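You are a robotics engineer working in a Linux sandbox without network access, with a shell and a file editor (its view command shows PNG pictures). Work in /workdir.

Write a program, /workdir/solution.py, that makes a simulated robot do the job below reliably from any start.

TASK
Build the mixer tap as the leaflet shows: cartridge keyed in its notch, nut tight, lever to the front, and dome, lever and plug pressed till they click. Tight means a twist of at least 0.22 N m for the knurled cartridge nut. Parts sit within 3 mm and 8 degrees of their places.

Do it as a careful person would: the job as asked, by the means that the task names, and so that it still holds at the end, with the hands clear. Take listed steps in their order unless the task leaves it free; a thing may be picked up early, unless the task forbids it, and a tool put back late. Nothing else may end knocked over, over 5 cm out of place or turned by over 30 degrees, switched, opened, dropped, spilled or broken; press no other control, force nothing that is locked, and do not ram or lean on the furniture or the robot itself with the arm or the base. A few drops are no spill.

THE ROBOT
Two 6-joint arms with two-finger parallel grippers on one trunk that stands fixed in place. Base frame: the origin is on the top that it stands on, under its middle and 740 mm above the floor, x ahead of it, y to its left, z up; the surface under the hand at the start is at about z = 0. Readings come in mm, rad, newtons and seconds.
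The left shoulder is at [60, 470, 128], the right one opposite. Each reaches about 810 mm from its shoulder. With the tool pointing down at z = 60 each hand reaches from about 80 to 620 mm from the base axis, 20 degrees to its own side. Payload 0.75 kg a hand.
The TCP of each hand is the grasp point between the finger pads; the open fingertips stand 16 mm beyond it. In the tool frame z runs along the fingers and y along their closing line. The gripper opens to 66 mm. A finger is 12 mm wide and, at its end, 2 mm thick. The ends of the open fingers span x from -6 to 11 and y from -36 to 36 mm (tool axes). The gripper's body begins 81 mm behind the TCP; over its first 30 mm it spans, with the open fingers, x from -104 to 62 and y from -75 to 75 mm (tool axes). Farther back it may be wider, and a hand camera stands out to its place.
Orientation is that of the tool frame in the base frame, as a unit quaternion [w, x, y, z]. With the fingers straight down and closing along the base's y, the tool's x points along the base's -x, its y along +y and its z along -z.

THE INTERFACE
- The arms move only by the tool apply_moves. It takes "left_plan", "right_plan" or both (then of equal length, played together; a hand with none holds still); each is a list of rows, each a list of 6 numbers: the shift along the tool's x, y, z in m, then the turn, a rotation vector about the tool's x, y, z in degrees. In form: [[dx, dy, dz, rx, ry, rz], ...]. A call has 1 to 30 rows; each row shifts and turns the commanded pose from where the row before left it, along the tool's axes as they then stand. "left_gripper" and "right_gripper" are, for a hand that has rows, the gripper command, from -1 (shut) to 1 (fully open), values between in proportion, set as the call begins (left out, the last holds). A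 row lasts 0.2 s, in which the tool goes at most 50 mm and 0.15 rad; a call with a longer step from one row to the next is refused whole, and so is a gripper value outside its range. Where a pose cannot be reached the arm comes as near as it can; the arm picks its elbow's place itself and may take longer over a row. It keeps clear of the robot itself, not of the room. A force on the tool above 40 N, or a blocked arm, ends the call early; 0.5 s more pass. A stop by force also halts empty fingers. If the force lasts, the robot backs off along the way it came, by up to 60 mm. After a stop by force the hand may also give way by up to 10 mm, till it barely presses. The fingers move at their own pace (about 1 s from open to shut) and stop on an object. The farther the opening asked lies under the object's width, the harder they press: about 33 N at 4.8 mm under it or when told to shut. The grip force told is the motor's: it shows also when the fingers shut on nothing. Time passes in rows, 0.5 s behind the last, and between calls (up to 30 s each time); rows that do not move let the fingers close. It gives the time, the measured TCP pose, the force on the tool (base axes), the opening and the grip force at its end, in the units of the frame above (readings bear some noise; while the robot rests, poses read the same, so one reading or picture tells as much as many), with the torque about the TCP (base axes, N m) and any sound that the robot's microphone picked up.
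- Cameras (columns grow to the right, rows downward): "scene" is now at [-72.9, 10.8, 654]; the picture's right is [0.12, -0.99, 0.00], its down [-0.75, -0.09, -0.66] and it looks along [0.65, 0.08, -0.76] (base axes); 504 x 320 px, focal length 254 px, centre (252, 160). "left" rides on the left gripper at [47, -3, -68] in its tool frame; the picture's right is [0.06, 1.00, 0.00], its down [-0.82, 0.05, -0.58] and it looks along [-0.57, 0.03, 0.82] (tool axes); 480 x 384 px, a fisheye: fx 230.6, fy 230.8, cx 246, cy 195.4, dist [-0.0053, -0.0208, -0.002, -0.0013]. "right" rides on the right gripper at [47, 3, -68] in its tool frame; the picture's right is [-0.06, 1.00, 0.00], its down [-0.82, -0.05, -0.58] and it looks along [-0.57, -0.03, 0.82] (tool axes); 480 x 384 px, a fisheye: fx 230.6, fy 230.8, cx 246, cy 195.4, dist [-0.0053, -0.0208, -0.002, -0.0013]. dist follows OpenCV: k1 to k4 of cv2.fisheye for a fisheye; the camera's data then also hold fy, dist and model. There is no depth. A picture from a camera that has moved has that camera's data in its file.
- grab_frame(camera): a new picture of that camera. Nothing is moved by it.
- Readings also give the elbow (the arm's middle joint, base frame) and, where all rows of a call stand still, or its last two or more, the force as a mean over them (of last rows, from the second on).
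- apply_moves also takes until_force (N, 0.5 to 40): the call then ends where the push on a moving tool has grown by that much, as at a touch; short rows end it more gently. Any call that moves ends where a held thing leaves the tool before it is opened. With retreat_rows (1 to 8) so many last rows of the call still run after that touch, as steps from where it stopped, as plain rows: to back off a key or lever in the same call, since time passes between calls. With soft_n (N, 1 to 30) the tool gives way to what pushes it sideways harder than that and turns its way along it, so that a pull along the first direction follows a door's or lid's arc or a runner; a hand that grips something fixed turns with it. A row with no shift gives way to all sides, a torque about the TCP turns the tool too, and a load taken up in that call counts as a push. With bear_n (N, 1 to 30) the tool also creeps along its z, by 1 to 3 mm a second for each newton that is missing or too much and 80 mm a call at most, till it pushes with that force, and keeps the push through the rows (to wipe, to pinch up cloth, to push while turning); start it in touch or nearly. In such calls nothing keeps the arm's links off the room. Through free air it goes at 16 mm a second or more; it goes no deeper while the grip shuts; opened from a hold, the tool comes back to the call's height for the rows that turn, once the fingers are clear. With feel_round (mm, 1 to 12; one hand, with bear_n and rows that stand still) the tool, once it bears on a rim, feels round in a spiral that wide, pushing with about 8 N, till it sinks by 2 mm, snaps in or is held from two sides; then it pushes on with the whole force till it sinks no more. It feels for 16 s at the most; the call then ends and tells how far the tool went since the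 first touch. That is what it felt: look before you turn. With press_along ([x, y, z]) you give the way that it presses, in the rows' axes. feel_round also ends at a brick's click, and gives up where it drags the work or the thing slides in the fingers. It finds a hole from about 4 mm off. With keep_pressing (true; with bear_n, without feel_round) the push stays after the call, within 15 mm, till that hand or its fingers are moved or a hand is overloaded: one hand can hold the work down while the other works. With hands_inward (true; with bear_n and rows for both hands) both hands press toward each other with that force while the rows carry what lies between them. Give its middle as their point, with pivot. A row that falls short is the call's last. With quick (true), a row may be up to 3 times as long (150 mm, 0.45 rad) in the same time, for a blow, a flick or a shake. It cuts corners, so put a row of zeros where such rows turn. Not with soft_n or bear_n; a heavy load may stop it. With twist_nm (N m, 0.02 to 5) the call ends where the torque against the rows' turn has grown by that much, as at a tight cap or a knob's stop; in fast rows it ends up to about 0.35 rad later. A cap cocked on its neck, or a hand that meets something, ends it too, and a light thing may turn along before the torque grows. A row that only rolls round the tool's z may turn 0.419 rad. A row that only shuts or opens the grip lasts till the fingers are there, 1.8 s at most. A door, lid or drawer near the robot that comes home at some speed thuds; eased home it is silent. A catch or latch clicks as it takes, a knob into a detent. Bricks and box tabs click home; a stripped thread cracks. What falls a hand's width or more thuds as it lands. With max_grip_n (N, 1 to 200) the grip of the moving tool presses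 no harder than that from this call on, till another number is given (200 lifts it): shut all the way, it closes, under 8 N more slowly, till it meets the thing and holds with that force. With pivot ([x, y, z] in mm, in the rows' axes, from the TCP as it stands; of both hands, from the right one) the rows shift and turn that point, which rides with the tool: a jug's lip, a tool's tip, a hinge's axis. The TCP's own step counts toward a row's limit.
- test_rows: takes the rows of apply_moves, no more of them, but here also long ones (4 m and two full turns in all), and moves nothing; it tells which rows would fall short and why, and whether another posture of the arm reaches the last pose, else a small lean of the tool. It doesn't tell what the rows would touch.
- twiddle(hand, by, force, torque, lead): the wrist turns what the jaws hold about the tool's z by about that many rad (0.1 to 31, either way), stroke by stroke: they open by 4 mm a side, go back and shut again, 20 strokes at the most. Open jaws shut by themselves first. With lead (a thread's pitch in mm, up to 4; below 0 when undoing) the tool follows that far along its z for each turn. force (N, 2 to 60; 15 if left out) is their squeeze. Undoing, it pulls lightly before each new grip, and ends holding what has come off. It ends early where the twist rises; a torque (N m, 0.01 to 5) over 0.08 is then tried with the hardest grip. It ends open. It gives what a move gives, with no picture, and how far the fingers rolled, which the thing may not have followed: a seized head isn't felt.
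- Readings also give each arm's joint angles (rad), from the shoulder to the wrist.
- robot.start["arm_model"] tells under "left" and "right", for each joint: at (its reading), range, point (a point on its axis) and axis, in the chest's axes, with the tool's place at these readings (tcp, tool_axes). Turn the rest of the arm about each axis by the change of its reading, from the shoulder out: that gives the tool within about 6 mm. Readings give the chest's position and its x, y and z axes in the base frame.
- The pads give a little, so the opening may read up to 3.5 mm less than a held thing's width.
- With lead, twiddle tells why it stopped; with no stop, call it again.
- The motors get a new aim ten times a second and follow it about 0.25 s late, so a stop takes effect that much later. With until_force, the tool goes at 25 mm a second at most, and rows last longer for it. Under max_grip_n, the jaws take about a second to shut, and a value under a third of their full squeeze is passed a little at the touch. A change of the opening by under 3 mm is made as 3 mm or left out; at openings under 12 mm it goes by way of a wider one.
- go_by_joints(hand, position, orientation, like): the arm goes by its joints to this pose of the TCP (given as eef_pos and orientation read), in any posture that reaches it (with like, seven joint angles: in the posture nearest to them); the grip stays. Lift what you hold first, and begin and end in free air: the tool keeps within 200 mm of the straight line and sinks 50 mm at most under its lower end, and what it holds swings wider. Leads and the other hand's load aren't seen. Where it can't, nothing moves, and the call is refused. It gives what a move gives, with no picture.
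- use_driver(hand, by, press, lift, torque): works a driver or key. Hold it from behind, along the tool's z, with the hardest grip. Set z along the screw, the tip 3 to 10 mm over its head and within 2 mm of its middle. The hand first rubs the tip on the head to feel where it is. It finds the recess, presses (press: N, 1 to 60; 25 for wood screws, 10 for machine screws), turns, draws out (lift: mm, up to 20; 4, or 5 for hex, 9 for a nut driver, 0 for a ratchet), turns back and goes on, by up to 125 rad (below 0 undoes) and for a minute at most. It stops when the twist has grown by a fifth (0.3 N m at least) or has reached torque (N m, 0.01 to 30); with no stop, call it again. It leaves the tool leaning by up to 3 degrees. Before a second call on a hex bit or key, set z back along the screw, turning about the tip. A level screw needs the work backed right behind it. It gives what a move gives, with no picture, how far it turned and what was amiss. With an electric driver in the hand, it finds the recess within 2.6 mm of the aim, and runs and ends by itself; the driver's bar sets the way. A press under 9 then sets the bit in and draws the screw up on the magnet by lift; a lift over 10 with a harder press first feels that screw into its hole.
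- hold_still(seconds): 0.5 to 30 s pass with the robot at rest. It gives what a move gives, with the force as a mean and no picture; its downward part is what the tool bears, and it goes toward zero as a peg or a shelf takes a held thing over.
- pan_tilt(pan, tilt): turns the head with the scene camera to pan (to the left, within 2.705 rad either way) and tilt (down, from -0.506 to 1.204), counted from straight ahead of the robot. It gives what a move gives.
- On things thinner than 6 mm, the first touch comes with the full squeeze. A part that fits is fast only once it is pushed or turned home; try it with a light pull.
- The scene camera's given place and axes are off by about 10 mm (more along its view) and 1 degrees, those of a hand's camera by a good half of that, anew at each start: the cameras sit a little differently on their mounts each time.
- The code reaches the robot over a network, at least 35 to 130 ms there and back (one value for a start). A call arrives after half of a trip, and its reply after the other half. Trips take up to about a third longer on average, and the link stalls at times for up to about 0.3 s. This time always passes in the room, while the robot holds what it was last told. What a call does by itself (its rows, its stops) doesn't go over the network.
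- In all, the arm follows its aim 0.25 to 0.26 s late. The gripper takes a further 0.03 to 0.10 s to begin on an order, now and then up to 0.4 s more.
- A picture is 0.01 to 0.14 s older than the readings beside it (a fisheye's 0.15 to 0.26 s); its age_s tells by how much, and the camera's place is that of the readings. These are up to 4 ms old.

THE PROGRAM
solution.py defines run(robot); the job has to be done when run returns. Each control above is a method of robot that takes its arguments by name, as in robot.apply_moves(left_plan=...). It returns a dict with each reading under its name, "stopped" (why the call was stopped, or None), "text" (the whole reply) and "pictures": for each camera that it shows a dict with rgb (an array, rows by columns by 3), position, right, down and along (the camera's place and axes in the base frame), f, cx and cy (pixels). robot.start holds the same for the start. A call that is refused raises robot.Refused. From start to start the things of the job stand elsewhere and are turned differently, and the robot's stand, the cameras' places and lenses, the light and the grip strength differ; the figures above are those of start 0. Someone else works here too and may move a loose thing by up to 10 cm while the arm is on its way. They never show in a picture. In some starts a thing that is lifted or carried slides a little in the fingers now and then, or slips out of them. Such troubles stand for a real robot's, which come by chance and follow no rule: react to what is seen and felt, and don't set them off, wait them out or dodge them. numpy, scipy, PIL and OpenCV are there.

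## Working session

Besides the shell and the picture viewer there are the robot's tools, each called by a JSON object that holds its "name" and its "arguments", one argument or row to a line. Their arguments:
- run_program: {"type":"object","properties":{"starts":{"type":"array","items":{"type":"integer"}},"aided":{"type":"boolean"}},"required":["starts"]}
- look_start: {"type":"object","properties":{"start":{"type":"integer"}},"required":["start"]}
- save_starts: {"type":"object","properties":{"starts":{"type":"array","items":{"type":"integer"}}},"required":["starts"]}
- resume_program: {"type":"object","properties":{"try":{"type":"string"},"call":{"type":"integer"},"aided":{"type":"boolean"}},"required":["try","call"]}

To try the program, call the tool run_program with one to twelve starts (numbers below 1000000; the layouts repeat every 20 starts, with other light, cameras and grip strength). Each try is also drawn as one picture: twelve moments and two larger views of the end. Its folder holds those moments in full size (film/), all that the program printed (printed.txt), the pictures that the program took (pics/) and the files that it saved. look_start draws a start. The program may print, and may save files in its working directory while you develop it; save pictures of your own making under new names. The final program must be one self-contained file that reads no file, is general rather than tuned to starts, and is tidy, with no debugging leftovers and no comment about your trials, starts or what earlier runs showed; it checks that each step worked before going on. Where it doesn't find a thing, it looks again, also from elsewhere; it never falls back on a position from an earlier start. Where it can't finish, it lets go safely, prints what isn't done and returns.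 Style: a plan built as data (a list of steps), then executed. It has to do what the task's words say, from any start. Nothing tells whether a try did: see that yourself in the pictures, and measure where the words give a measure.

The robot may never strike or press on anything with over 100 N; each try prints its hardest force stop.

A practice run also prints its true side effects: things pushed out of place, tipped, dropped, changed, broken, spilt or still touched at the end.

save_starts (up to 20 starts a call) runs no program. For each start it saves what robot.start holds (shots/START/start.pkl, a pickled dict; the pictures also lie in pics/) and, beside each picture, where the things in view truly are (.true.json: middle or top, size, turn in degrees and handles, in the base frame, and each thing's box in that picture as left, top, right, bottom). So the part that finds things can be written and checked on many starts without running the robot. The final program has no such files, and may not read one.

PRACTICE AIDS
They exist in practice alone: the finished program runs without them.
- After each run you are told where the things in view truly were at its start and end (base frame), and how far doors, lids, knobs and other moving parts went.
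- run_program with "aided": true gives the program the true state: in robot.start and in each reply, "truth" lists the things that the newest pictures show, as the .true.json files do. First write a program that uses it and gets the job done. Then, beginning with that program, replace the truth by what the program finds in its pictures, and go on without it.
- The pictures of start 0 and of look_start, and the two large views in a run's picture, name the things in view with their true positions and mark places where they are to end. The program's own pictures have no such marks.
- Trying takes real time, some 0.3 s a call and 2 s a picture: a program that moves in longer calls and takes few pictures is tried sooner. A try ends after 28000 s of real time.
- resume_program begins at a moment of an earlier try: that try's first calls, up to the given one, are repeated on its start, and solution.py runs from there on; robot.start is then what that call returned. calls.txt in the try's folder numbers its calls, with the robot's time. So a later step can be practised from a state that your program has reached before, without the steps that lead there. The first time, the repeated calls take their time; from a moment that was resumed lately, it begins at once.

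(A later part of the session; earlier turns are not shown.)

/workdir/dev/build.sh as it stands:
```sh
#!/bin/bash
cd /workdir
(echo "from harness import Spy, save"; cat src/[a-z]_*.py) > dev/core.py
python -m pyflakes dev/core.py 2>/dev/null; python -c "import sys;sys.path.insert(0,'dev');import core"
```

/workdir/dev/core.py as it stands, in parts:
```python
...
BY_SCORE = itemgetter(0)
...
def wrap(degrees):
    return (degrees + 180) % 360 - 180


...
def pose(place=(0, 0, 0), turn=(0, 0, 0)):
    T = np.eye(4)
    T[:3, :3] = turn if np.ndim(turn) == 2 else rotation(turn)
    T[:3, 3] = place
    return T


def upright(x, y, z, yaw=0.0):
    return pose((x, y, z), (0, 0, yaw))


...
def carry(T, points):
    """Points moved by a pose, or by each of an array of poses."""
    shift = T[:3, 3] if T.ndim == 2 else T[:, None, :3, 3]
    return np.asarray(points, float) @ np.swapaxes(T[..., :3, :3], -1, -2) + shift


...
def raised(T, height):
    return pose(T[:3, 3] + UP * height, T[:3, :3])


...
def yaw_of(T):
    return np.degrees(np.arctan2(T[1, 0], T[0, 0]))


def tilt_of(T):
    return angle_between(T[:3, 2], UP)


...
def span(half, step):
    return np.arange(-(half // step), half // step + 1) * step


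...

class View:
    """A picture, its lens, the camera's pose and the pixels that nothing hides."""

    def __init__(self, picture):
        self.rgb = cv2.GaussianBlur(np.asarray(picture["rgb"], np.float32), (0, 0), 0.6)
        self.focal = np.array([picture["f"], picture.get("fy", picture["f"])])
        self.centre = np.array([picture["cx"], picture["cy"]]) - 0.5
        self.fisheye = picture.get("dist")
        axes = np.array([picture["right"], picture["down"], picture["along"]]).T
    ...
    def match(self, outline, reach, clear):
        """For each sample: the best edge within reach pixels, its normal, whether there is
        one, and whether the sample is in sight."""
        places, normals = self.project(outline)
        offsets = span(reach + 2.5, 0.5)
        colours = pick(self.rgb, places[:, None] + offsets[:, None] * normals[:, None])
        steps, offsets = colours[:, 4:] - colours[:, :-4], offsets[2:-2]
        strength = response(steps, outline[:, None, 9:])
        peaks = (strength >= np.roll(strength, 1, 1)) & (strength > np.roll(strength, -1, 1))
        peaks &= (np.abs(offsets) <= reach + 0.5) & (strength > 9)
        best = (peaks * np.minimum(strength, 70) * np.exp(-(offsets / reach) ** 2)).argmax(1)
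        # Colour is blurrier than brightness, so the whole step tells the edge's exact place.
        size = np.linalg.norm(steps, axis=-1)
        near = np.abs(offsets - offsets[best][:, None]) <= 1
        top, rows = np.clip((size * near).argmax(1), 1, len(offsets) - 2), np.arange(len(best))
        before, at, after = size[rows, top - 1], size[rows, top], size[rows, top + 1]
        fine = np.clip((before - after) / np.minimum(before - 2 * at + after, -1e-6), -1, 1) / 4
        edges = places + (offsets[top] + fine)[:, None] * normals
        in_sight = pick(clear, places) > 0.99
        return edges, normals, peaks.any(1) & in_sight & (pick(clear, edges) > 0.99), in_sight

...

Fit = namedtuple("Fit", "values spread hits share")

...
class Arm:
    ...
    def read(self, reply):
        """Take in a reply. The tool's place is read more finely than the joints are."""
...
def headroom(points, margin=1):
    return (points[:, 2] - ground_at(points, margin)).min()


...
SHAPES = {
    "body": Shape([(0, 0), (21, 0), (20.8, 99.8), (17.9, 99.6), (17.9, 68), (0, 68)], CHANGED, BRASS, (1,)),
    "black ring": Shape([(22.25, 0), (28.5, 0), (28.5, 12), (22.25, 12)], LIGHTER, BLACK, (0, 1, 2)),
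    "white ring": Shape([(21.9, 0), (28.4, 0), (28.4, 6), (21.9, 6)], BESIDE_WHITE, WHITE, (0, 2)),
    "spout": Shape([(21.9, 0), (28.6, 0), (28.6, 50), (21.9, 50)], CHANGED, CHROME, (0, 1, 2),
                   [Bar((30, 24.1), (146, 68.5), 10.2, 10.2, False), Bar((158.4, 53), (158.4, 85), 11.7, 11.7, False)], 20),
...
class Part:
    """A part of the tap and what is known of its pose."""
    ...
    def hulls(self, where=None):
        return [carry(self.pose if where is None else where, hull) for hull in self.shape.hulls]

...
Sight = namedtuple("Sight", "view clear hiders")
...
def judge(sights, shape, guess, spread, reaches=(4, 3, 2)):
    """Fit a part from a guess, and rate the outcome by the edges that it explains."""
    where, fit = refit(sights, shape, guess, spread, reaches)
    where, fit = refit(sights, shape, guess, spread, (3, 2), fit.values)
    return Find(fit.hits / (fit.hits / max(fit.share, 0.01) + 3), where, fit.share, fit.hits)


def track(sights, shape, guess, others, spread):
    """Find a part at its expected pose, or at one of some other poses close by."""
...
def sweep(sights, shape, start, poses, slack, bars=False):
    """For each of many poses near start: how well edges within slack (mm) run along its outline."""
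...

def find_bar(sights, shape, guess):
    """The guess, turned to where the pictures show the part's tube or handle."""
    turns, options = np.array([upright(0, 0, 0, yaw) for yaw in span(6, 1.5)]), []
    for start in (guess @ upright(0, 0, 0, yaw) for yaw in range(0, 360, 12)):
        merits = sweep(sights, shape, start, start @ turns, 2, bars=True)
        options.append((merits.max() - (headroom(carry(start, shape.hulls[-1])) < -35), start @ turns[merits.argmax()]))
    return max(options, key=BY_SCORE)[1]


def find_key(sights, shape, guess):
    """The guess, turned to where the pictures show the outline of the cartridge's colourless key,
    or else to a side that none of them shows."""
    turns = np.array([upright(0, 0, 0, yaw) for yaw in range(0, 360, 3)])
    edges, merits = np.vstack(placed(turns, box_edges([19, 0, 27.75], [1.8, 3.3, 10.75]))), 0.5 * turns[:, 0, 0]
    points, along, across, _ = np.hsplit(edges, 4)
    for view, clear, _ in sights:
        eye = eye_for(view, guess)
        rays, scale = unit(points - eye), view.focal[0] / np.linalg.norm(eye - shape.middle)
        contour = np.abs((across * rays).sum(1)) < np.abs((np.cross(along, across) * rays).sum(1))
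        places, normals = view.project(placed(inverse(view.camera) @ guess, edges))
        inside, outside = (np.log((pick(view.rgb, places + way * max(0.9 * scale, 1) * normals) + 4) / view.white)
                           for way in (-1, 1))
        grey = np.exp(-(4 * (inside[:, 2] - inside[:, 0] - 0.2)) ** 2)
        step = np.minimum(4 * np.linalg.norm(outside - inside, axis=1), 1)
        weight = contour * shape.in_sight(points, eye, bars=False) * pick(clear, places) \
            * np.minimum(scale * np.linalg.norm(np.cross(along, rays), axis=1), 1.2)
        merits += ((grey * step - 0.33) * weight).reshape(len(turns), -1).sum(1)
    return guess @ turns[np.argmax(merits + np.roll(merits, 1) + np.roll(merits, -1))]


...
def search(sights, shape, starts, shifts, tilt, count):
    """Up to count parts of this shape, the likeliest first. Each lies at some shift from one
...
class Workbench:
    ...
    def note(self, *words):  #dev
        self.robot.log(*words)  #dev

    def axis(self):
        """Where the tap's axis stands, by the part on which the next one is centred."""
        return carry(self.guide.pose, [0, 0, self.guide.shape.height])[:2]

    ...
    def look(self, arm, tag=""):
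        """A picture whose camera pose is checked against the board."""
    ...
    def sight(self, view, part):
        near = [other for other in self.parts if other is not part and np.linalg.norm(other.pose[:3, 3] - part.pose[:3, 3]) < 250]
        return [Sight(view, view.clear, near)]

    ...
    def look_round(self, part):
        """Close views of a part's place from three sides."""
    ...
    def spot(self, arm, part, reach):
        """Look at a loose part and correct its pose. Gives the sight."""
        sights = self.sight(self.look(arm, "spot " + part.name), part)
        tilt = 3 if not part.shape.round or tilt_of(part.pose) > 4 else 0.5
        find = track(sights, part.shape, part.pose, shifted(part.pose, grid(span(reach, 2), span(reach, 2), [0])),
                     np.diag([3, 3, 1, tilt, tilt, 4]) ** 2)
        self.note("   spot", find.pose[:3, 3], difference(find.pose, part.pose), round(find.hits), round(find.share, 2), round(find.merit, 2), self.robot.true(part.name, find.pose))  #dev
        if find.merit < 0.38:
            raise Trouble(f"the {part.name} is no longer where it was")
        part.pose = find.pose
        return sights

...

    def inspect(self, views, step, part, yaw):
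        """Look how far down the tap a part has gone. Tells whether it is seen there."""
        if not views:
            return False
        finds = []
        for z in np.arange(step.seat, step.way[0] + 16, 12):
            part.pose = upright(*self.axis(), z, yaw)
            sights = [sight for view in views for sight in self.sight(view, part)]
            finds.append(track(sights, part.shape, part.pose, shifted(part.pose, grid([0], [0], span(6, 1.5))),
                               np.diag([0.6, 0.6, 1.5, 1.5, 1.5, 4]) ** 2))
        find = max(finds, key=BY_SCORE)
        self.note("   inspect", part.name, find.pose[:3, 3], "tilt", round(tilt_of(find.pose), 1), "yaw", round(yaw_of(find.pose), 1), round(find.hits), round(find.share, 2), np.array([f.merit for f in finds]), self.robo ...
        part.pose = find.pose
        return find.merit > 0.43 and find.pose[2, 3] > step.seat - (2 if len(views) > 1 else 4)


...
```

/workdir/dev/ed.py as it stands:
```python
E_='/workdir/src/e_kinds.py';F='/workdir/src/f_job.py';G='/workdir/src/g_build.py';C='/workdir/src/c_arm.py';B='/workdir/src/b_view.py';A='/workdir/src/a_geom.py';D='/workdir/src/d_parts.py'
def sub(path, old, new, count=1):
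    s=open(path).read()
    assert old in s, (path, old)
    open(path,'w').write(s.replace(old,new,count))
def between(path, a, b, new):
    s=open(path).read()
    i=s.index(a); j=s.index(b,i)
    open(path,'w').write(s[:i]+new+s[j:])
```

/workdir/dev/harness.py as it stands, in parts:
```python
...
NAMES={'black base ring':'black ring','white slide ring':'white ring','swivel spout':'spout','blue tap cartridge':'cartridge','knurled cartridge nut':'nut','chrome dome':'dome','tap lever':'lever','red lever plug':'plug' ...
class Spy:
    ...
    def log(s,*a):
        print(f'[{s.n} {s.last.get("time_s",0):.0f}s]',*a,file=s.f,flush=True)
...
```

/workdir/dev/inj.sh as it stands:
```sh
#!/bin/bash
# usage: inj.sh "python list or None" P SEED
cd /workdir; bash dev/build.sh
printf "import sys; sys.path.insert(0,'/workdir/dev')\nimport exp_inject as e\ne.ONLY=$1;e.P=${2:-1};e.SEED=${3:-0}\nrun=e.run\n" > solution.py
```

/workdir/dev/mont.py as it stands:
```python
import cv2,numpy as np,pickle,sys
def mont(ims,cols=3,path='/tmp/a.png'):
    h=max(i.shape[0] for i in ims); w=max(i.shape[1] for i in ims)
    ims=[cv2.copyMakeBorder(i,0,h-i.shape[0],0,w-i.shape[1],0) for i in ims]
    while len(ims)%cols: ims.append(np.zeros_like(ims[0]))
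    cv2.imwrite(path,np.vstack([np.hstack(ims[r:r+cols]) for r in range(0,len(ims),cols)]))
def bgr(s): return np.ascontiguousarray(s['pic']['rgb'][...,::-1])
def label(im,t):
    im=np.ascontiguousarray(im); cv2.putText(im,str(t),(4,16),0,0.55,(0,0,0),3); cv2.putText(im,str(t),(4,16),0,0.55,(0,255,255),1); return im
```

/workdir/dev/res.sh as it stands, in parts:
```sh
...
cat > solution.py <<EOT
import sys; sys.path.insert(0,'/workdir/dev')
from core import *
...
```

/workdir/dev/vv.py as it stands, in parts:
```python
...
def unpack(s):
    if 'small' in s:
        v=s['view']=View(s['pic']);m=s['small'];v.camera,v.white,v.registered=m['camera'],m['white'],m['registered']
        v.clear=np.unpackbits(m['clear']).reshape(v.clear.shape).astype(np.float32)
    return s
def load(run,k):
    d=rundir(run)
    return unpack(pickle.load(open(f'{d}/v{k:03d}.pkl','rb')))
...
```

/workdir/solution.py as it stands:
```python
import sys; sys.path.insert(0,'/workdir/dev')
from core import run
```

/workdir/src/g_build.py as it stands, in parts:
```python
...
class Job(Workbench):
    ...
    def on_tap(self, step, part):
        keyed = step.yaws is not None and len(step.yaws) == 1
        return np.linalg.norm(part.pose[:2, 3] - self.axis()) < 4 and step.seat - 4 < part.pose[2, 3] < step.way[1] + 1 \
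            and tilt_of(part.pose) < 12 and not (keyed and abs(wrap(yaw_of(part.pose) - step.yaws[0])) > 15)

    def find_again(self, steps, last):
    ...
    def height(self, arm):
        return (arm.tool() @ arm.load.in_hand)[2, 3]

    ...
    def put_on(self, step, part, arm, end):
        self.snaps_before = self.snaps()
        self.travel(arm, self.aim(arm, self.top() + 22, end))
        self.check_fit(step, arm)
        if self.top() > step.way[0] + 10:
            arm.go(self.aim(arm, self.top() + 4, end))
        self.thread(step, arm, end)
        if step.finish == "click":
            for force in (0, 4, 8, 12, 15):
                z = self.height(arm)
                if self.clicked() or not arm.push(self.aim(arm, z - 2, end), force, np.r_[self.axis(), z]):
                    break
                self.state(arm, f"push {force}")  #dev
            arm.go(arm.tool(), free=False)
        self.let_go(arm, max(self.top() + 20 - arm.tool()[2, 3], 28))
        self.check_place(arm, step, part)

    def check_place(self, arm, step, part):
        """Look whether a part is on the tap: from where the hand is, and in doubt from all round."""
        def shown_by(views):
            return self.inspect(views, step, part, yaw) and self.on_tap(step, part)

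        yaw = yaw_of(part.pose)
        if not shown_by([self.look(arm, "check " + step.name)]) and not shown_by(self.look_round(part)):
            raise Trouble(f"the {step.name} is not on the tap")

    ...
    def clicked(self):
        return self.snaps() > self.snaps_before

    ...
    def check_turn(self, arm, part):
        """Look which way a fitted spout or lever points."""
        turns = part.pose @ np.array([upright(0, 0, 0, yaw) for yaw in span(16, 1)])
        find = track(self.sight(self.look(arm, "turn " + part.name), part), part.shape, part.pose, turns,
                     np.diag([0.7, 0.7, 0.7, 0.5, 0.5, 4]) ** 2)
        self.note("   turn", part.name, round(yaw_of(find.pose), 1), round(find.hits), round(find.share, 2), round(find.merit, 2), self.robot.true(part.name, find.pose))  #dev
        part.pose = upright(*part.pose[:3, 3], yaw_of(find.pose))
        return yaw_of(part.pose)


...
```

```bash
cd /workdir; cat > dev/ev6.py <<'EOF'
"""merits of true and false poses under variants of the edge threshold"""
import sys; sys.path.insert(0,'/workdir/dev')
from vv import *
import core,collections,re
from harness import true_parts
src=open('/workdir/dev/core.py').read()
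def variant(expr):
    s=src.replace('(strength > 9)',f'(strength > {expr})')
    m={};exec(compile(s[s.index('class View:'):s.index('Fit = namedtuple')],'v','exec'),core.__dict__,m);return m['View'].match
V={'9':variant('9'),'a':variant('3 + colours[:, 2:-2].mean(-1) / 20'),'b':variant('np.clip(colours[:, 2:-2].mean(-1) / 10, 4, 9)'),'6':variant('6')}
R=collections.defaultdict(list)
for d in sorted(glob.glob('/workdir/runs/04[15]*')):
    n=0
    for f in sorted(glob.glob(d+'/v*.pkl'))[:40]:
        s=pickle.load(open(f,'rb'))
        if not s['tag'].endswith(sys.argv[1]): continue
        s=unpack(s);name=sys.argv[1];kind=s['tag'].split()[0]
        T=min([T for n_,T in s['parts'] if n_==name],key=lambda T:np.linalg.norm(T[:3,3]-s['tool'][:3,3]))
        if kind=='check': T=upright(0,0,24)
        near=[Part(n_,P) for n_,P in s['parts'] if n_!=name]
        sights=[Sight(s['view'],s['view'].clear,near)]
        for v,fn in V.items():
            View.match=fn
            sp=np.diag([3,3,1,1,1,4.])**2
            R[kind,v,True].append(judge(sights,SHAPES[name],T,sp,(7,5,3,2)).merit)
            wrong=[raised(T,h) for h in (24,48,72)] if kind=='check' else [pose((x,y,0))@T for x,y in ((25,0),(0,-30),(-20,20))]
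            R[kind,v,False].append(max(judge(sights,SHAPES[name],W,np.diag([.6,.6,1.5,1.5,1.5,4])**2 if kind=='check' else sp,(7,5,3,2)).merit for W in wrong))
for k in sorted(R): print(k,len(R[k]),np.percentile(R[k],[0,5,50,95,100]))
EOF
python dev/ev6.py "black ring"
```

```text
('check', '6', False) 19 [0.25 0.26 0.31 0.4  0.44]
('check', '6', True) 19 [0.38 0.39 0.49 0.59 0.59]
('check', '9', False) 19 [0.19 0.21 0.26 0.31 0.31]
('check', '9', True) 19 [0.28 0.29 0.41 0.49 0.51]
('check', 'a', False) 19 [0.26 0.28 0.34 0.41 0.41]
('check', 'a', True) 19 [0.42 0.43 0.53 0.59 0.6 ]
('check', 'b', False) 19 [0.28 0.29 0.35 0.41 0.43]
('check', 'b', True) 19 [0.41 0.42 0.52 0.59 0.6 ]
('hold', '6', False) 115 [0.12 0.14 0.18 0.22 0.25]
('hold', '6', True) 115 [0.38 0.46 0.59 0.68 0.72]
('hold', '9', False) 115 [0.1  0.12 0.15 0.19 0.24]
('hold', '9', True) 115 [0.34 0.42 0.56 0.67 0.71]
('hold', 'a', False) 115 [0.1  0.13 0.17 0.23 0.25]
('hold', 'a', True) 115 [0.41 0.47 0.59 0.68 0.71]
('hold', 'b', False) 115 [0.11 0.14 0.18 0.23 0.26]
('hold', 'b', True) 115 [0.4  0.47 0.59 0.68 0.71]
('spot', '6', False) 66 [0.13 0.13 0.18 0.22 0.29]
('spot', '6', True) 66 [0.42 0.45 0.55 0.64 0.68]
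('spot', '9', False) 66 [0.09 0.11 0.14 0.18 0.21]
('spot', '9', True) 66 [0.37 0.41 0.53 0.62 0.66]
('spot', 'a', False) 66 [0.09 0.13 0.17 0.22 0.26]
('spot', 'a', True) 66 [0.44 0.47 0.57 0.64 0.68]
('spot', 'b', False) 66 [0.08 0.13 0.17 0.22 0.25]
('spot', 'b', True) 66 [0.44 0.47 0.57 0.64 0.68]
```

```bash
cd /workdir; python - <<'EOF'
import sys; sys.path.insert(0,'/workdir/dev')
from ed import *
sub(B,'peaks &= (np.abs(offsets) <= reach + 0.5) & (strength > 9)','peaks &= (np.abs(offsets) <= reach + 0.5) & (strength > np.clip(colours[:, 2:-2].mean(-1) / 10, 4, 9))')
EOF
bash dev/build.sh; cat > dev/ev7.py <<'EOF'
"""which way a fitted spout or lever points"""
import sys; sys.path.insert(0,'/workdir/dev')
from vv import *
import core,collections,re
from harness import NAMES
rng=np.random.default_rng(0)
for d in sorted(glob.glob('/workdir/runs/04[15]*')):
    for l in open(d+'/log.txt'):
        m=re.search(r'look (\d+) turn (\w+)',l)
        if not m: continue
        s=load(d.split('/')[-1],int(m.group(1)));name=m.group(2)
        t=[t for t in s['truth'] if NAMES.get(t['name'])==name][0];true=t['yaw']-(90 if name=='lever' else 0)
        T=[T for n_,T in s['parts'] if n_==name][0]
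        sights=[Sight(s['view'],s['view'].clear,[Part(n_,P) for n_,P in s['parts'] if n_!=name])]
        out=[]
        for off in (0,25,-40):
            G=T@upright(0,0,0,off)
            g=find_bar(sights,SHAPES[name],G)
            sp=np.diag([0.7,0.7,0.7,0.5,0.5,4])**2
            a,b=(judge(sights,SHAPES[name],x,sp,(7,5,3,2)) for x in (G,g))
            out.append(f'{wrap(yaw_of(a.pose)-true):4.0f} {a.merit:.2f} bar {wrap(yaw_of(g)-true):4.0f} {wrap(yaw_of(b.pose)-true):4.0f} {b.merit:.2f}')
        print(d[-2:],m.group(1),name,' | '.join(out))
EOF
python dev/ev7.py
```

```text
41 116 spout   -1 0.65 bar    1   -1 0.65 |   24 0.34 bar    0   -1 0.65 |  -40 0.32 bar -168 -169 0.56
41 117 spout   -0 0.63 bar    0   -0 0.63 |   25 0.27 bar   -0   -0 0.64 |  -38 0.27 bar   -1   -0 0.64
41 118 lever    1 0.58 bar    0    1 0.58 |   27 0.50 bar   -0    1 0.59 |  -40 0.49 bar    1    1 0.59
42 117 spout   -1 0.61 bar    0   -1 0.61 |   26 0.32 bar   -0   -1 0.61 |  -40 0.32 bar -176 -176 0.51
42 118 spout   -0 0.64 bar    0   -0 0.64 |   26 0.31 bar   -0   -0 0.61 |  -39 0.28 bar    0   -0 0.60
42 119 lever    1 0.58 bar    1    1 0.58 |   28 0.49 bar    0    1 0.58 |  -39 0.45 bar    1    1 0.58
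43 140 spout    0 0.68 bar    0    0 0.68 |   25 0.38 bar   -0    0 0.68 |  -41 0.38 bar    1    0 0.67
43 141 spout    0 0.70 bar   -0    0 0.70 |   26 0.35 bar    0    0 0.70 |  -38 0.35 bar    0    0 0.70
43 142 lever   -0 0.62 bar   85   86 0.65 |   26 0.52 bar    0   -0 0.62 |  -42 0.49 bar   -0   -0 0.63
44 111 spout   -5 0.39 bar -179 -179 0.55 |   21 0.32 bar    0   -0 0.61 |  -48 0.39 bar   -0   -0 0.61
44 112 spout    0 0.72 bar    0    0 0.72 |   26 0.32 bar   -0    0 0.73 |  -40 0.33 bar    0    0 0.72
44 113 lever    0 0.68 bar    1    0 0.68 |   24 0.57 bar    0   -1 0.73 |  -38 0.57 bar    1    0 0.68
46 115 spout   -1 0.64 bar   -1   -1 0.64 |   26 0.34 bar    0   -1 0.64 |  -41 0.35 bar   -0   -1 0.64
46 116 spout    1 0.68 bar    1    1 0.68 |   27 0.32 bar    0    1 0.69 |  -40 0.32 bar    0    1 0.70
46 117 lever    0 0.61 bar    0    0 0.61 |   21 0.47 bar    1    0 0.61 |  -42 0.43 bar    1    0 0.61
47 123 spout   -7 0.40 bar  179  179 0.49 |   19 0.35 bar   -0   -0 0.66 |  -48 0.35 bar   -1   -0 0.62
47 124 spout    0 0.73 bar    0    0 0.73 |   25 0.30 bar    1    0 0.73 |  -39 0.33 bar    0    0 0.73
47 125 lever    0 0.66 bar    0    0 0.66 |   27 0.53 bar   -0    0 0.66 |  -42 0.51 bar    1    0 0.66
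50 169 spout   -0 0.67 bar -172 -172 0.56 |   24 0.38 bar -171 -171 0.58 |  -39 0.39 bar    1   -0 0.67
50 170 spout   -0 0.63 bar    0   -0 0.64 |   25 0.27 bar    0   -0 0.63 |  -40 0.30 bar   -0   -0 0.63
50 171 lever   -0 0.68 bar    1   -0 0.69 |   25 0.56 bar    1   -0 0.68 |  -40 0.53 bar    0   -0 0.69
51 157 spout   -1 0.63 bar   -0   -1 0.63 |   25 0.33 bar   -1   -1 0.63 |  -39 0.37 bar    0   -1 0.63
51 158 spout    1 0.54 bar    1    1 0.54 |   27 0.26 bar    0    1 0.58 |  -38 0.29 bar    0    1 0.60
51 159 lever   -0 0.72 bar    0   -0 0.72 |   27 0.51 bar   -0   -0 0.72 |  -36 0.55 bar   -1   -0 0.72
49 134 spout   -0 0.59 bar    0   -0 0.59 |   26 0.35 bar   -0   -0 0.59 |  -43 0.41 bar    1   -0 0.60
49 135 spout    0 0.66 bar    0    0 0.66 |   25 0.31 bar   -0   -0 0.66 |  -40 0.36 bar    0    0 0.67
49 136 lever   -1 0.69 bar   -0   -1 0.69 |   25 0.51 bar    1   -1 0.71 |  -39 0.48 bar    0   -1 0.70
52 118 spout   -0 0.63 bar   -0   -0 0.63 |   24 0.38 bar -172 -172 0.59 |  -40 0.37 bar  170  171 0.61
52 119 spout   -0 0.66 bar    0   -0 0.66 |   25 0.30 bar   -0   -0 0.66 |  -38 0.32 bar    0   -0 0.66
52 120 lever   -0 0.61 bar   -0   -0 0.61 |   27 0.52 bar    1   -0 0.61 |  -42 0.47 bar    0   -0 0.61
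53 117 spout   -1 0.66 bar    0   -1 0.66 |   24 0.35 bar   -0   -1 0.67 |  -40 0.39 bar    1   -1 0.66
53 118 spout    1 0.67 bar    0    1 0.67 |   25 0.29 bar    1    1 0.67 |  -41 0.28 bar    0    1 0.67
53 119 lever   -1 0.70 bar   -0   -1 0.70 |   27 0.54 bar   -1   -1 0.69 |  -35 0.54 bar    0   -1 0.70
54 123 spout   -0 0.68 bar    0   -0 0.68 |   26 0.29 bar   -0   -0 0.68 |  -40 0.34 bar    1   -0 0.68
54 124 spout    0 0.70 bar    0    0 0.70 |   25 0.33 bar   -0    0 0.70 |  -41 0.34 bar    0    0 0.71
54 125 lever    0 0.69 bar    0    0 0.69 |   25 0.49 bar   -0    0 0.69 |  -40 0.49 bar   -1    0 0.68
55 194 spout   -1 0.69 bar    0   -1 0.69 |   24 0.38 bar   -0   -1 0.69 |  -43 0.39 bar   -1   -1 0.68
55 195 spout    1 0.70 bar    1    1 0.70 |   27 0.29 bar    0    1 0.70 |  -36 0.28 bar    2    1 0.69
55 196 lever  -21 0.56 bar    0    0 0.71 |    1 0.67 bar   -0    0 0.71 |  -60 0.53 bar   -1    0 0.71
55 197 lever  -24 0.56 bar    1    1 0.67 |    1 0.67 bar    0    1 0.68 |  -62 0.52 bar    1    1 0.67
56 109 spout    0 0.65 bar    1    0 0.65 |   25 0.31 bar    1   -0 0.64 |  -39 0.30 bar    0    0 0.65
56 110 spout    0 0.68 bar    0    0 0.68 |   25 0.28 bar   -0    0 0.68 |  -43 0.29 bar    0    0 0.67
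56 111 lever   -0 0.61 bar    0   -0 0.61 |   25 0.52 bar   -0    0 0.63 |  -42 0.54 bar    1    0 0.61
57 112 spout   -0 0.64 bar -172 -172 0.52 |   25 0.29 bar    0   -0 0.64 |  -40 0.36 bar -173 -173 0.51
57 113 spout    0 0.54 bar   -0    0 0.57 |   27 0.26 bar    0    0 0.60 |  -39 0.28 bar    0    0 0.59
57 114 lever   -0 0.53 bar    0   -0 0.53 |   23 0.44 bar    1   -0 0.51 |  -41 0.39 bar    1   -1 0.53
58 119 spout   -1 0.67 bar    1   -1 0.67 |   26 0.33 bar    0   -1 0.65 |  -40 0.39 bar   -0   -1 0.65
58 120 spout   -0 0.69 bar    0   -0 0.69 |   25 0.30 bar   -0   -0 0.69 |  -40 0.30 bar   -1   -0 0.69
58 121 lever    0 0.67 bar    0    0 0.67 |   20 0.51 bar    1    0 0.66 |  -44 0.50 bar    1    0 0.66
58 122 lever   -0 0.62 bar    0   -0 0.61 |   22 0.49 bar   -0   -0 0.61 |  -41 0.48 bar   -1   -0 0.61
59 155 spout   -0 0.56 bar -172 -172 0.45 |   26 0.26 bar    0   -1 0.60 |  -39 0.30 bar   -0   -1 0.60
59 156 spout   -0 0.60 bar    0   -0 0.60 |   25 0.27 bar   -0   -0 0.60 |  -41 0.28 bar   -1   -0 0.61
59 157 lever    1 0.58 bar    1    1 0.58 |   24 0.49 bar    0    1 0.58 |  -39 0.49 bar    1    1 0.59
60 112 spout   -1 0.64 bar   -1   -1 0.64 |   24 0.34 bar   -1   -1 0.64 |  -42 0.34 bar -167 -168 0.50
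60 113 spout    0 0.67 bar    0    0 0.67 |   25 0.27 bar   -0    0 0.67 |  -40 0.32 bar    0    0 0.68
60 114 lever   -0 0.64 bar    0   -0 0.64 |   24 0.48 bar   -0   -0 0.64 |  -41 0.47 bar    1   -0 0.64
```

```bash
cd /workdir; cat > dev/ev7.py <<'EOF'
"""which way a fitted spout or lever points"""
import sys; sys.path.insert(0,'/workdir/dev')
from vv import *
import core,collections,re
from harness import NAMES
bad=collections.Counter();n=0
for d in sorted(glob.glob('/workdir/runs/04[15]*')+glob.glob('/workdir/runs/03[389]*')):
    if not os.path.exists(d+'/log.txt'): continue
    for l in open(d+'/log.txt'):
        m=re.search(r'look (\d+) turn (\w+)',l)
        if not m: continue
        s=load(d.split('/')[-1],int(m.group(1)));name=m.group(2)
        t=[t for t in s['truth'] if NAMES.get(t['name'])==name][0];true=t['yaw']-(90 if name=='lever' else 0)
        T=[T for n_,T in s['parts'] if n_==name][0];T=upright(*T[:3,3],true)
        sights=[Sight(s['view'],s['view'].clear,[Part(n_,P) for n_,P in s['parts'] if n_!=name])]
        out=[];n+=1;show=False
        for off in (0,7,25,-40):
            G=T@upright(0,0,0,off)
            sp=np.diag([0.7,0.7,0.7,0.5,0.5,4])**2
            a=track(sights,SHAPES[name],G,G@np.array([upright(0,0,0,y) for y in span(50,1)]),sp)
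            e=wrap(yaw_of(a.pose)-true)
            if abs(e)>2.5: bad[name,off]+=1;show=True
            out.append(f'{e:4.0f} {a.merit:.2f}')
        if show: print(d[-11:],m.group(1),name,' | '.join(out))
print(n,bad)
EOF
python dev/ev7.py
```

```text
039_start18 169 lever    0 0.60 |    0 0.59 |   75 0.61 |    0 0.59
039_start27 114 spout    0 0.75 |    0 0.76 |    0 0.76 |  -41 0.41
039_start27 115 spout   -0 0.71 |   -0 0.72 |   -3 0.45 |   -3 0.45
039_start27 116 lever   -0 0.67 |   -0 0.70 |   -0 0.70 |  -78 0.64
039_start33 153 spout   -0 0.58 |    0 0.65 |    0 0.65 |    9 0.33
039_start37 118 spout   -0 0.65 |   -0 0.64 |    5 0.37 |   -0 0.62
041_start41 116 spout   -1 0.65 |   -1 0.66 |   -1 0.65 |    4 0.41
041_start41 117 spout   -0 0.63 |   -0 0.64 |   -0 0.65 |    5 0.37
041_start41 118 lever    0 0.59 |    0 0.58 |    0 0.58 |  -80 0.66
041_start42 117 spout   -1 0.61 |   -1 0.62 |   -1 0.62 |  -56 0.44
041_start42 118 spout   -0 0.64 |   -0 0.61 |   -0 0.65 |  -68 0.48
041_start43 142 lever   -0 0.62 |   -0 0.62 |   -0 0.62 |  -85 0.61
041_start46 115 spout   -1 0.64 |   -1 0.64 |   -1 0.64 |  -52 0.50
041_start46 116 spout    1 0.70 |    1 0.70 |    1 0.70 |  -49 0.37
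041_start47 123 spout   -0 0.66 |   -0 0.66 |   -0 0.66 |    3 0.35
041_start47 124 spout    0 0.73 |    0 0.73 |    0 0.73 |  -57 0.39
041_start50 169 spout   -0 0.67 |   -0 0.67 |   -0 0.68 |  -39 0.39
041_start50 170 spout   -0 0.63 |   -0 0.63 |   -0 0.64 |  -50 0.32
041_start50 171 lever   -0 0.69 |   -0 0.70 |   -0 0.69 |  -81 0.63
041_start51 158 spout    1 0.60 |    1 0.58 |    1 0.54 |  -65 0.45
045_start49 134 spout   -0 0.60 |   -0 0.60 |   -0 0.57 |  -43 0.41
045_start49 135 spout    0 0.66 |   -0 0.65 |    0 0.65 |  -57 0.47
045_start52 118 spout   -0 0.63 |   -0 0.63 |   -0 0.63 |    3 0.46
045_start53 117 spout   -1 0.66 |   -1 0.66 |   -1 0.66 |   -6 0.48
045_start53 118 spout    1 0.67 |    1 0.67 |    1 0.64 |  -59 0.42
045_start55 194 spout   -1 0.69 |   -1 0.68 |   -1 0.69 |  -53 0.45
045_start55 195 spout    1 0.69 |    1 0.68 |    1 0.69 |  -54 0.36
045_start55 196 lever    0 0.71 |    0 0.71 |    0 0.71 |  -87 0.63
045_start55 197 lever    1 0.68 |    1 0.67 |    1 0.67 |  -80 0.58
045_start57 113 spout    0 0.59 |   -0 0.56 |    0 0.57 |  -64 0.39
045_start57 114 lever   -0 0.52 |   -0 0.51 |   13 0.48 |   -1 0.53
045_start58 119 spout   -1 0.64 |   -1 0.62 |    4 0.43 |  -41 0.40
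045_start59 156 spout   -0 0.60 |   -0 0.60 |    0 0.61 |  -68 0.43
045_start60 113 spout    0 0.67 |    0 0.67 |    0 0.68 |    4 0.40
73 Counter({('spout', -40): 25, ('lever', -40): 6, ('spout', 25): 3, ('lever', 25): 2})
```

```bash
cd /workdir; python - <<'EOF'
import sys; sys.path.insert(0,'/workdir/dev')
from ed import *
between(E_,'def find_bar(','def find_key(','''def find_bar(sights, shape, guess, reach=174):
    """The guess, turned by up to reach degrees to where the pictures show the part's tube or handle."""
    turns, options = np.array([upright(0, 0, 0, yaw) for yaw in span(6, 1.5)]), []
    for start in (guess @ upright(0, 0, 0, yaw) for yaw in np.arange(-reach, reach + 1, 12)):
        merits = sweep(sights, shape, start, start @ turns, 2, bars=True)
        options.append((merits.max() - (headroom(carry(start, shape.hulls[-1])) < -35), start @ turns[merits.argmax()]))
    return max(options, key=BY_SCORE)[1]


''')
s=open('/workdir/dev/ev7.py').read()
s=s.replace("a=track(sights,SHAPES[name],G,G@np.array([upright(0,0,0,y) for y in span(50,1)]),sp)","a=max((judge(sights,SHAPES[name],g,sp,(7,5,3,2)) for g in (G,find_bar(sights,SHAPES[name],G,48))),key=lambda f:f.hits)")
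open('/workdir/dev/ev7.py','w').write(s)
EOF
bash dev/build.sh; python dev/ev7.py
```

```text
73 Counter()
```

```bash
cd /workdir; python - <<'EOF'
import sys; sys.path.insert(0,'/workdir/dev')
from ed import *
between(G,'        turns = part.pose @ np.array([upright(0, 0, 0, yaw) for yaw in span(16, 1)])','        self.note("   turn"','''        sights, spread = self.sight(self.look(arm, "turn " + part.name), part), np.diag([0.7, 0.7, 0.7, 0.5, 0.5, 4]) ** 2
        find = max((judge(sights, part.shape, guess, spread, (7, 5, 3, 2))
                    for guess in (part.pose, find_bar(sights, part.shape, part.pose, 48))), key=lambda find: find.hits)
''')
sub(G,'''        keyed = step.yaws is not None and len(step.yaws) == 1
        return np.linalg.norm(part.pose[:2, 3] - self.axis()) < 4 and step.seat - 4 < part.pose[2, 3] < step.way[1] + 1 \\
            and tilt_of(part.pose) < 12 and not (keyed and abs(wrap(yaw_of(part.pose) - step.yaws[0])) > 15)
''','''        askew = step.name == "cartridge" and abs(wrap(yaw_of(part.pose) - step.yaws[0])) > 15
        return np.linalg.norm(part.pose[:2, 3] - self.axis()) < 4 and tilt_of(part.pose) < 12 \\
            and step.seat - 4 < part.pose[2, 3] < step.way[1] + 1 and not askew
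''')
sub(G,'''            for force in (0, 4, 8, 12, 15):
                z = self.height(arm)
                if self.clicked() or not''','''            for force in (0, 4, 8, 12):
                z = self.height(arm)
                if self.clicked() or z < step.seat - 2 or not''')
sub(G,'''        def shown_by(views):
            return self.inspect(views, step, part, yaw) and self.on_tap(step, part)
''','''        def shown_by(views, least):
            return self.inspect(views, step, part, yaw, least) and self.on_tap(step, part)
''')
sub(G,'''shown_by([self.look(arm, "check " + step.name)]) and not shown_by(self.look_round(part))''','''shown_by([self.look(arm, "check " + step.name)], 0.45) and not shown_by(self.look_round(part), 0.39)''')
sub(F,'def inspect(self, views, step, part, yaw):','def inspect(self, views, step, part, yaw, least=0.43):')
sub(F,'return find.merit > 0.43 and find.pose','return find.merit > least and find.pose')
sub(F,'if find.merit < 0.38:','if find.merit < (0.38 if reach > 6 else 0.3):')
EOF
grep -n "def check_turn" -A9 src/g_build.py; awk '/CHECKPOINT step6/{p=1} /CHECKPOINT step7/{p=0} p' runs/045_start49/log.txt | grep -v "route\|survey\| found [a-z]* \[\|found white\| look " | cut -c1-170 | tr -s ' ' | head -40
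```

```text
534:    def check_turn(self, arm, part):
535-        """Look which way a fitted spout or lever points."""
536-        sights, spread = self.sight(self.look(arm, "turn " + part.name), part), np.diag([0.7, 0.7, 0.7, 0.5, 0.5, 4]) ** 2
537-        find = max((judge(sights, part.shape, guess, spread, (7, 5, 3, 2))
538-                    for guess in (part.pose, find_bar(sights, part.shape, part.pose, 48))), key=lambda find: find.hits)
539-        self.note("   turn", part.name, round(yaw_of(find.pose), 1), round(find.hits), round(find.share, 2), round(find.merit, 2), self.robot.true(part.name, find.pose))  #dev
540-        part.pose = upright(*part.pose[:3, 3], yaw_of(find.pose))
541-        return yaw_of(part.pose)
542-
543-
[328 478s] CHECKPOINT step6 call 328
[328 478s] plan dome right cost 7 room [28.65 inf 18.81] side 55 end 11 hand yaw 55 lean 20
[335 491s] spot [ 55.38 -134.88 11.63] [ 0.46 -0.17 -1.2 -0.14 -0.05 -0. ] 89 0.72 0.7 | ERR [ 0.4 0.1 -0.4] tilt 0
[335 491s] key 0 | ERR [ 0.4 0.1 -0.4] tilt 0
[337 493s] spot [ 55.91 -135.05 11.77] [ 0.53 -0.17 0.13 0. -0.1 -0.05] 85 0.7 0.68 | ERR [ 0.9 -0.1 -0.2] tilt 0
[340 496s] spot [ 55.18 -135.92 11.94] [-0.73 -0.87 0.17 -0.24 0.12 0.03] 79 0.74 0.72 | ERR [ 0.2 -0.9 -0.1] tilt 0
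[340 496s] at [ 0.49 -1.05 0.08 -0.11 -0.04 -0.39]
[341 497s] shut 55.9 32.3 [ 0.24 -0.86 1.08 -0.36 0.11 -0.31]
[342 497s] hold 55.9 [-0.68 1.07 0.12 -0.04 -0.05 0.02] 67 0.7 0.68 tilt 0.1 | ERR [ 0.7 -0.8 0. ] tilt 0
[344 499s] hold 55.9 [-0.06 -0.02 0.06 0. -0.08 -0. ] 66 0.69 0.67 tilt 0.0 | ERR [ 0.6 -0.9 -0.3] tilt 0
[346 500s] hold 55.9 [-0.04 0.15 0.05 -0.15 -0.09 0.1 ] 63 0.66 0.64 tilt 0.3 | ERR [ 1. -0.7 0.1] tilt 0
[347 504s] >> apply_moves {} stopped in row 11 (right hand): the held thing left the tool; the commanded pose is now the measured one | heard: thud stopped in row 11 (
[347 504s] TROUBLE dome the dome has slipped out of the hand
[394 575s] study dome 3 [ 60.18 -145.35 34.96] tilt 0 [0.64 0.49 0.64 0.49 0.63 0.4 0.62 0.33 0.62 0.32] | ERR [ 1.2 -0.3 -0.1] tilt 0
[394 575s] CHECKPOINT found1_3 call 394
[394 575s] plan dome right cost 7 room [31.38 inf 17.92] side 55 end 11 hand yaw 55 lean 20
[398 589s] spot [ 60.12 -145.44 11.8 ] [ 0.11 -0.01 -0.11 0.14 -0.26 -0.01] 88 0.68 0.67 | ERR [ 1.2 -0.4 -0.2] tilt 0
[398 589s] key 0 | ERR [ 1.2 -0.4 -0.2] tilt 0
[400 590s] spot [ 60.21 -145.75 11.81] [ 0.09 -0.31 0.01 -0.06 -0.08 -0.01] 85 0.7 0.69 | ERR [ 1.3 -0.7 -0.2] tilt 0
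[403 593s] spot [ 59.73 -145.94 12.11] [-0.48 -0.19 0.3 0.03 -0.03 0.04] 76 0.72 0.7 | ERR [ 0.8 -0.9 0.1] tilt 0
[403 593s] at [-0.91 -0. 0.2 0.11 0.22 0.12]
[404 595s] shut 56.5 33.0 [-0.76 -0.19 0.56 -0.07 0.05 -0.06]
[405 595s] hold 56.5 [-0.19 -0.17 0.06 -0.04 -0.04 0.03] 70 0.72 0.7 tilt 0.1 | ERR [ 0. -0.9 0.2] tilt 0
[407 596s] hold 56.5 [-0.06 -0.09 0.01 0.09 -0.07 -0.06] 66 0.69 0.66 tilt 0.3 | ERR [ 0.9 -1.2 0.3] tilt 0
[409 598s] hold 56.5 [ 0.07 0.04 -0.03 -0.03 0.07 0.02] 64 0.66 0.64 tilt 0.4 | ERR [ 0.8 -1.5 0.1] tilt 0
[411 602s] hold 56.5 [-0.09 0.15 -0.09 -0.13 -0.03 0.09] 67 0.7 0.67 tilt 0.4 | ERR [ 1.2 -0.9 0.9] tilt 0
[411 602s] axis cartridge [ 0.17 0.03 93.27] 8 0.79
[415 606s] hold 56.5 [-0.04 0. 0.09 -0.05 -0.03 0.03] 74 0.77 0.74 tilt 0.6 | ERR [ 1.4 -1.6 0.9] tilt 1
[415 606s] axis cartridge [-0.74 -0.24 92.71] 2 0.17
[417 608s] over [ 0.22 1.02 138.97] tilt 0.2 yaw 11.3 F [-1.42 -2.89 -0.8 ] w 56.5
[418 609s] down 130 (130.0) [ 0.74 1.14 131.74] tilt 0.3 yaw 11.4 F [0.51 1.2 2.2 ] w 56.5
[419 610s] down 122 (120.7) [ -0.2 -0.17 121.65] tilt 0.2 yaw 11.3 F [0.71 0.69 1.3 ] w 56.5
[420 610s] hold 56.5 [ 0.71 -0.05 -0.31 0.07 1.59 -0.05] 72 0.75 0.73 tilt 1.4 | ERR [ 1.5 -0.9 0.7] tilt 2
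[420 610s] axis cartridge [-0.23 -0.03 92.92] 12 0.42
[421 612s] down 112 (111.1) [ -0.66 -0.16 112.31] tilt 0.4 yaw 11.5 F [3.98 9.27 0.7 ] w 56.5
[422 613s] down 104 (102.9) [ 0.58 -0.04 105.96] tilt 0.3 yaw 11.5 F [ 2.54 4.38 -0.4 ] w 56.5
[423 614s] push 0 [ 0.16 -0.38 102.26] tilt 0.1 yaw 11.4 F [-2.2 -5.63 -1.29] w 56.5
[424 616s] push 4 [ 1.16 0.8 100.12] tilt 0.5 yaw 11.4 F [ 1.09 -0.14 14.37] w 56.5
[425 617s] push 8 [ 0.83 0.5 99.78] tilt 0.4 yaw 11.2 F [-0.33 -1.89 15.32] w 56.5
[426 618s] push 12 [ 0.63 0.58 98.75] tilt 0.3 yaw 11.0 F [-0.46 -3.47 15.6 ] w 56.5
```

```bash
cd /workdir; cp -r src old/src9; bash dev/inj.sh "['lever','plug']" 1 3; cat solution.py
```

```text
import sys; sys.path.insert(0,'/workdir/dev')
import exp_inject as e
e.ONLY=['lever','plug'];e.P=1;e.SEED=3
run=e.run
```

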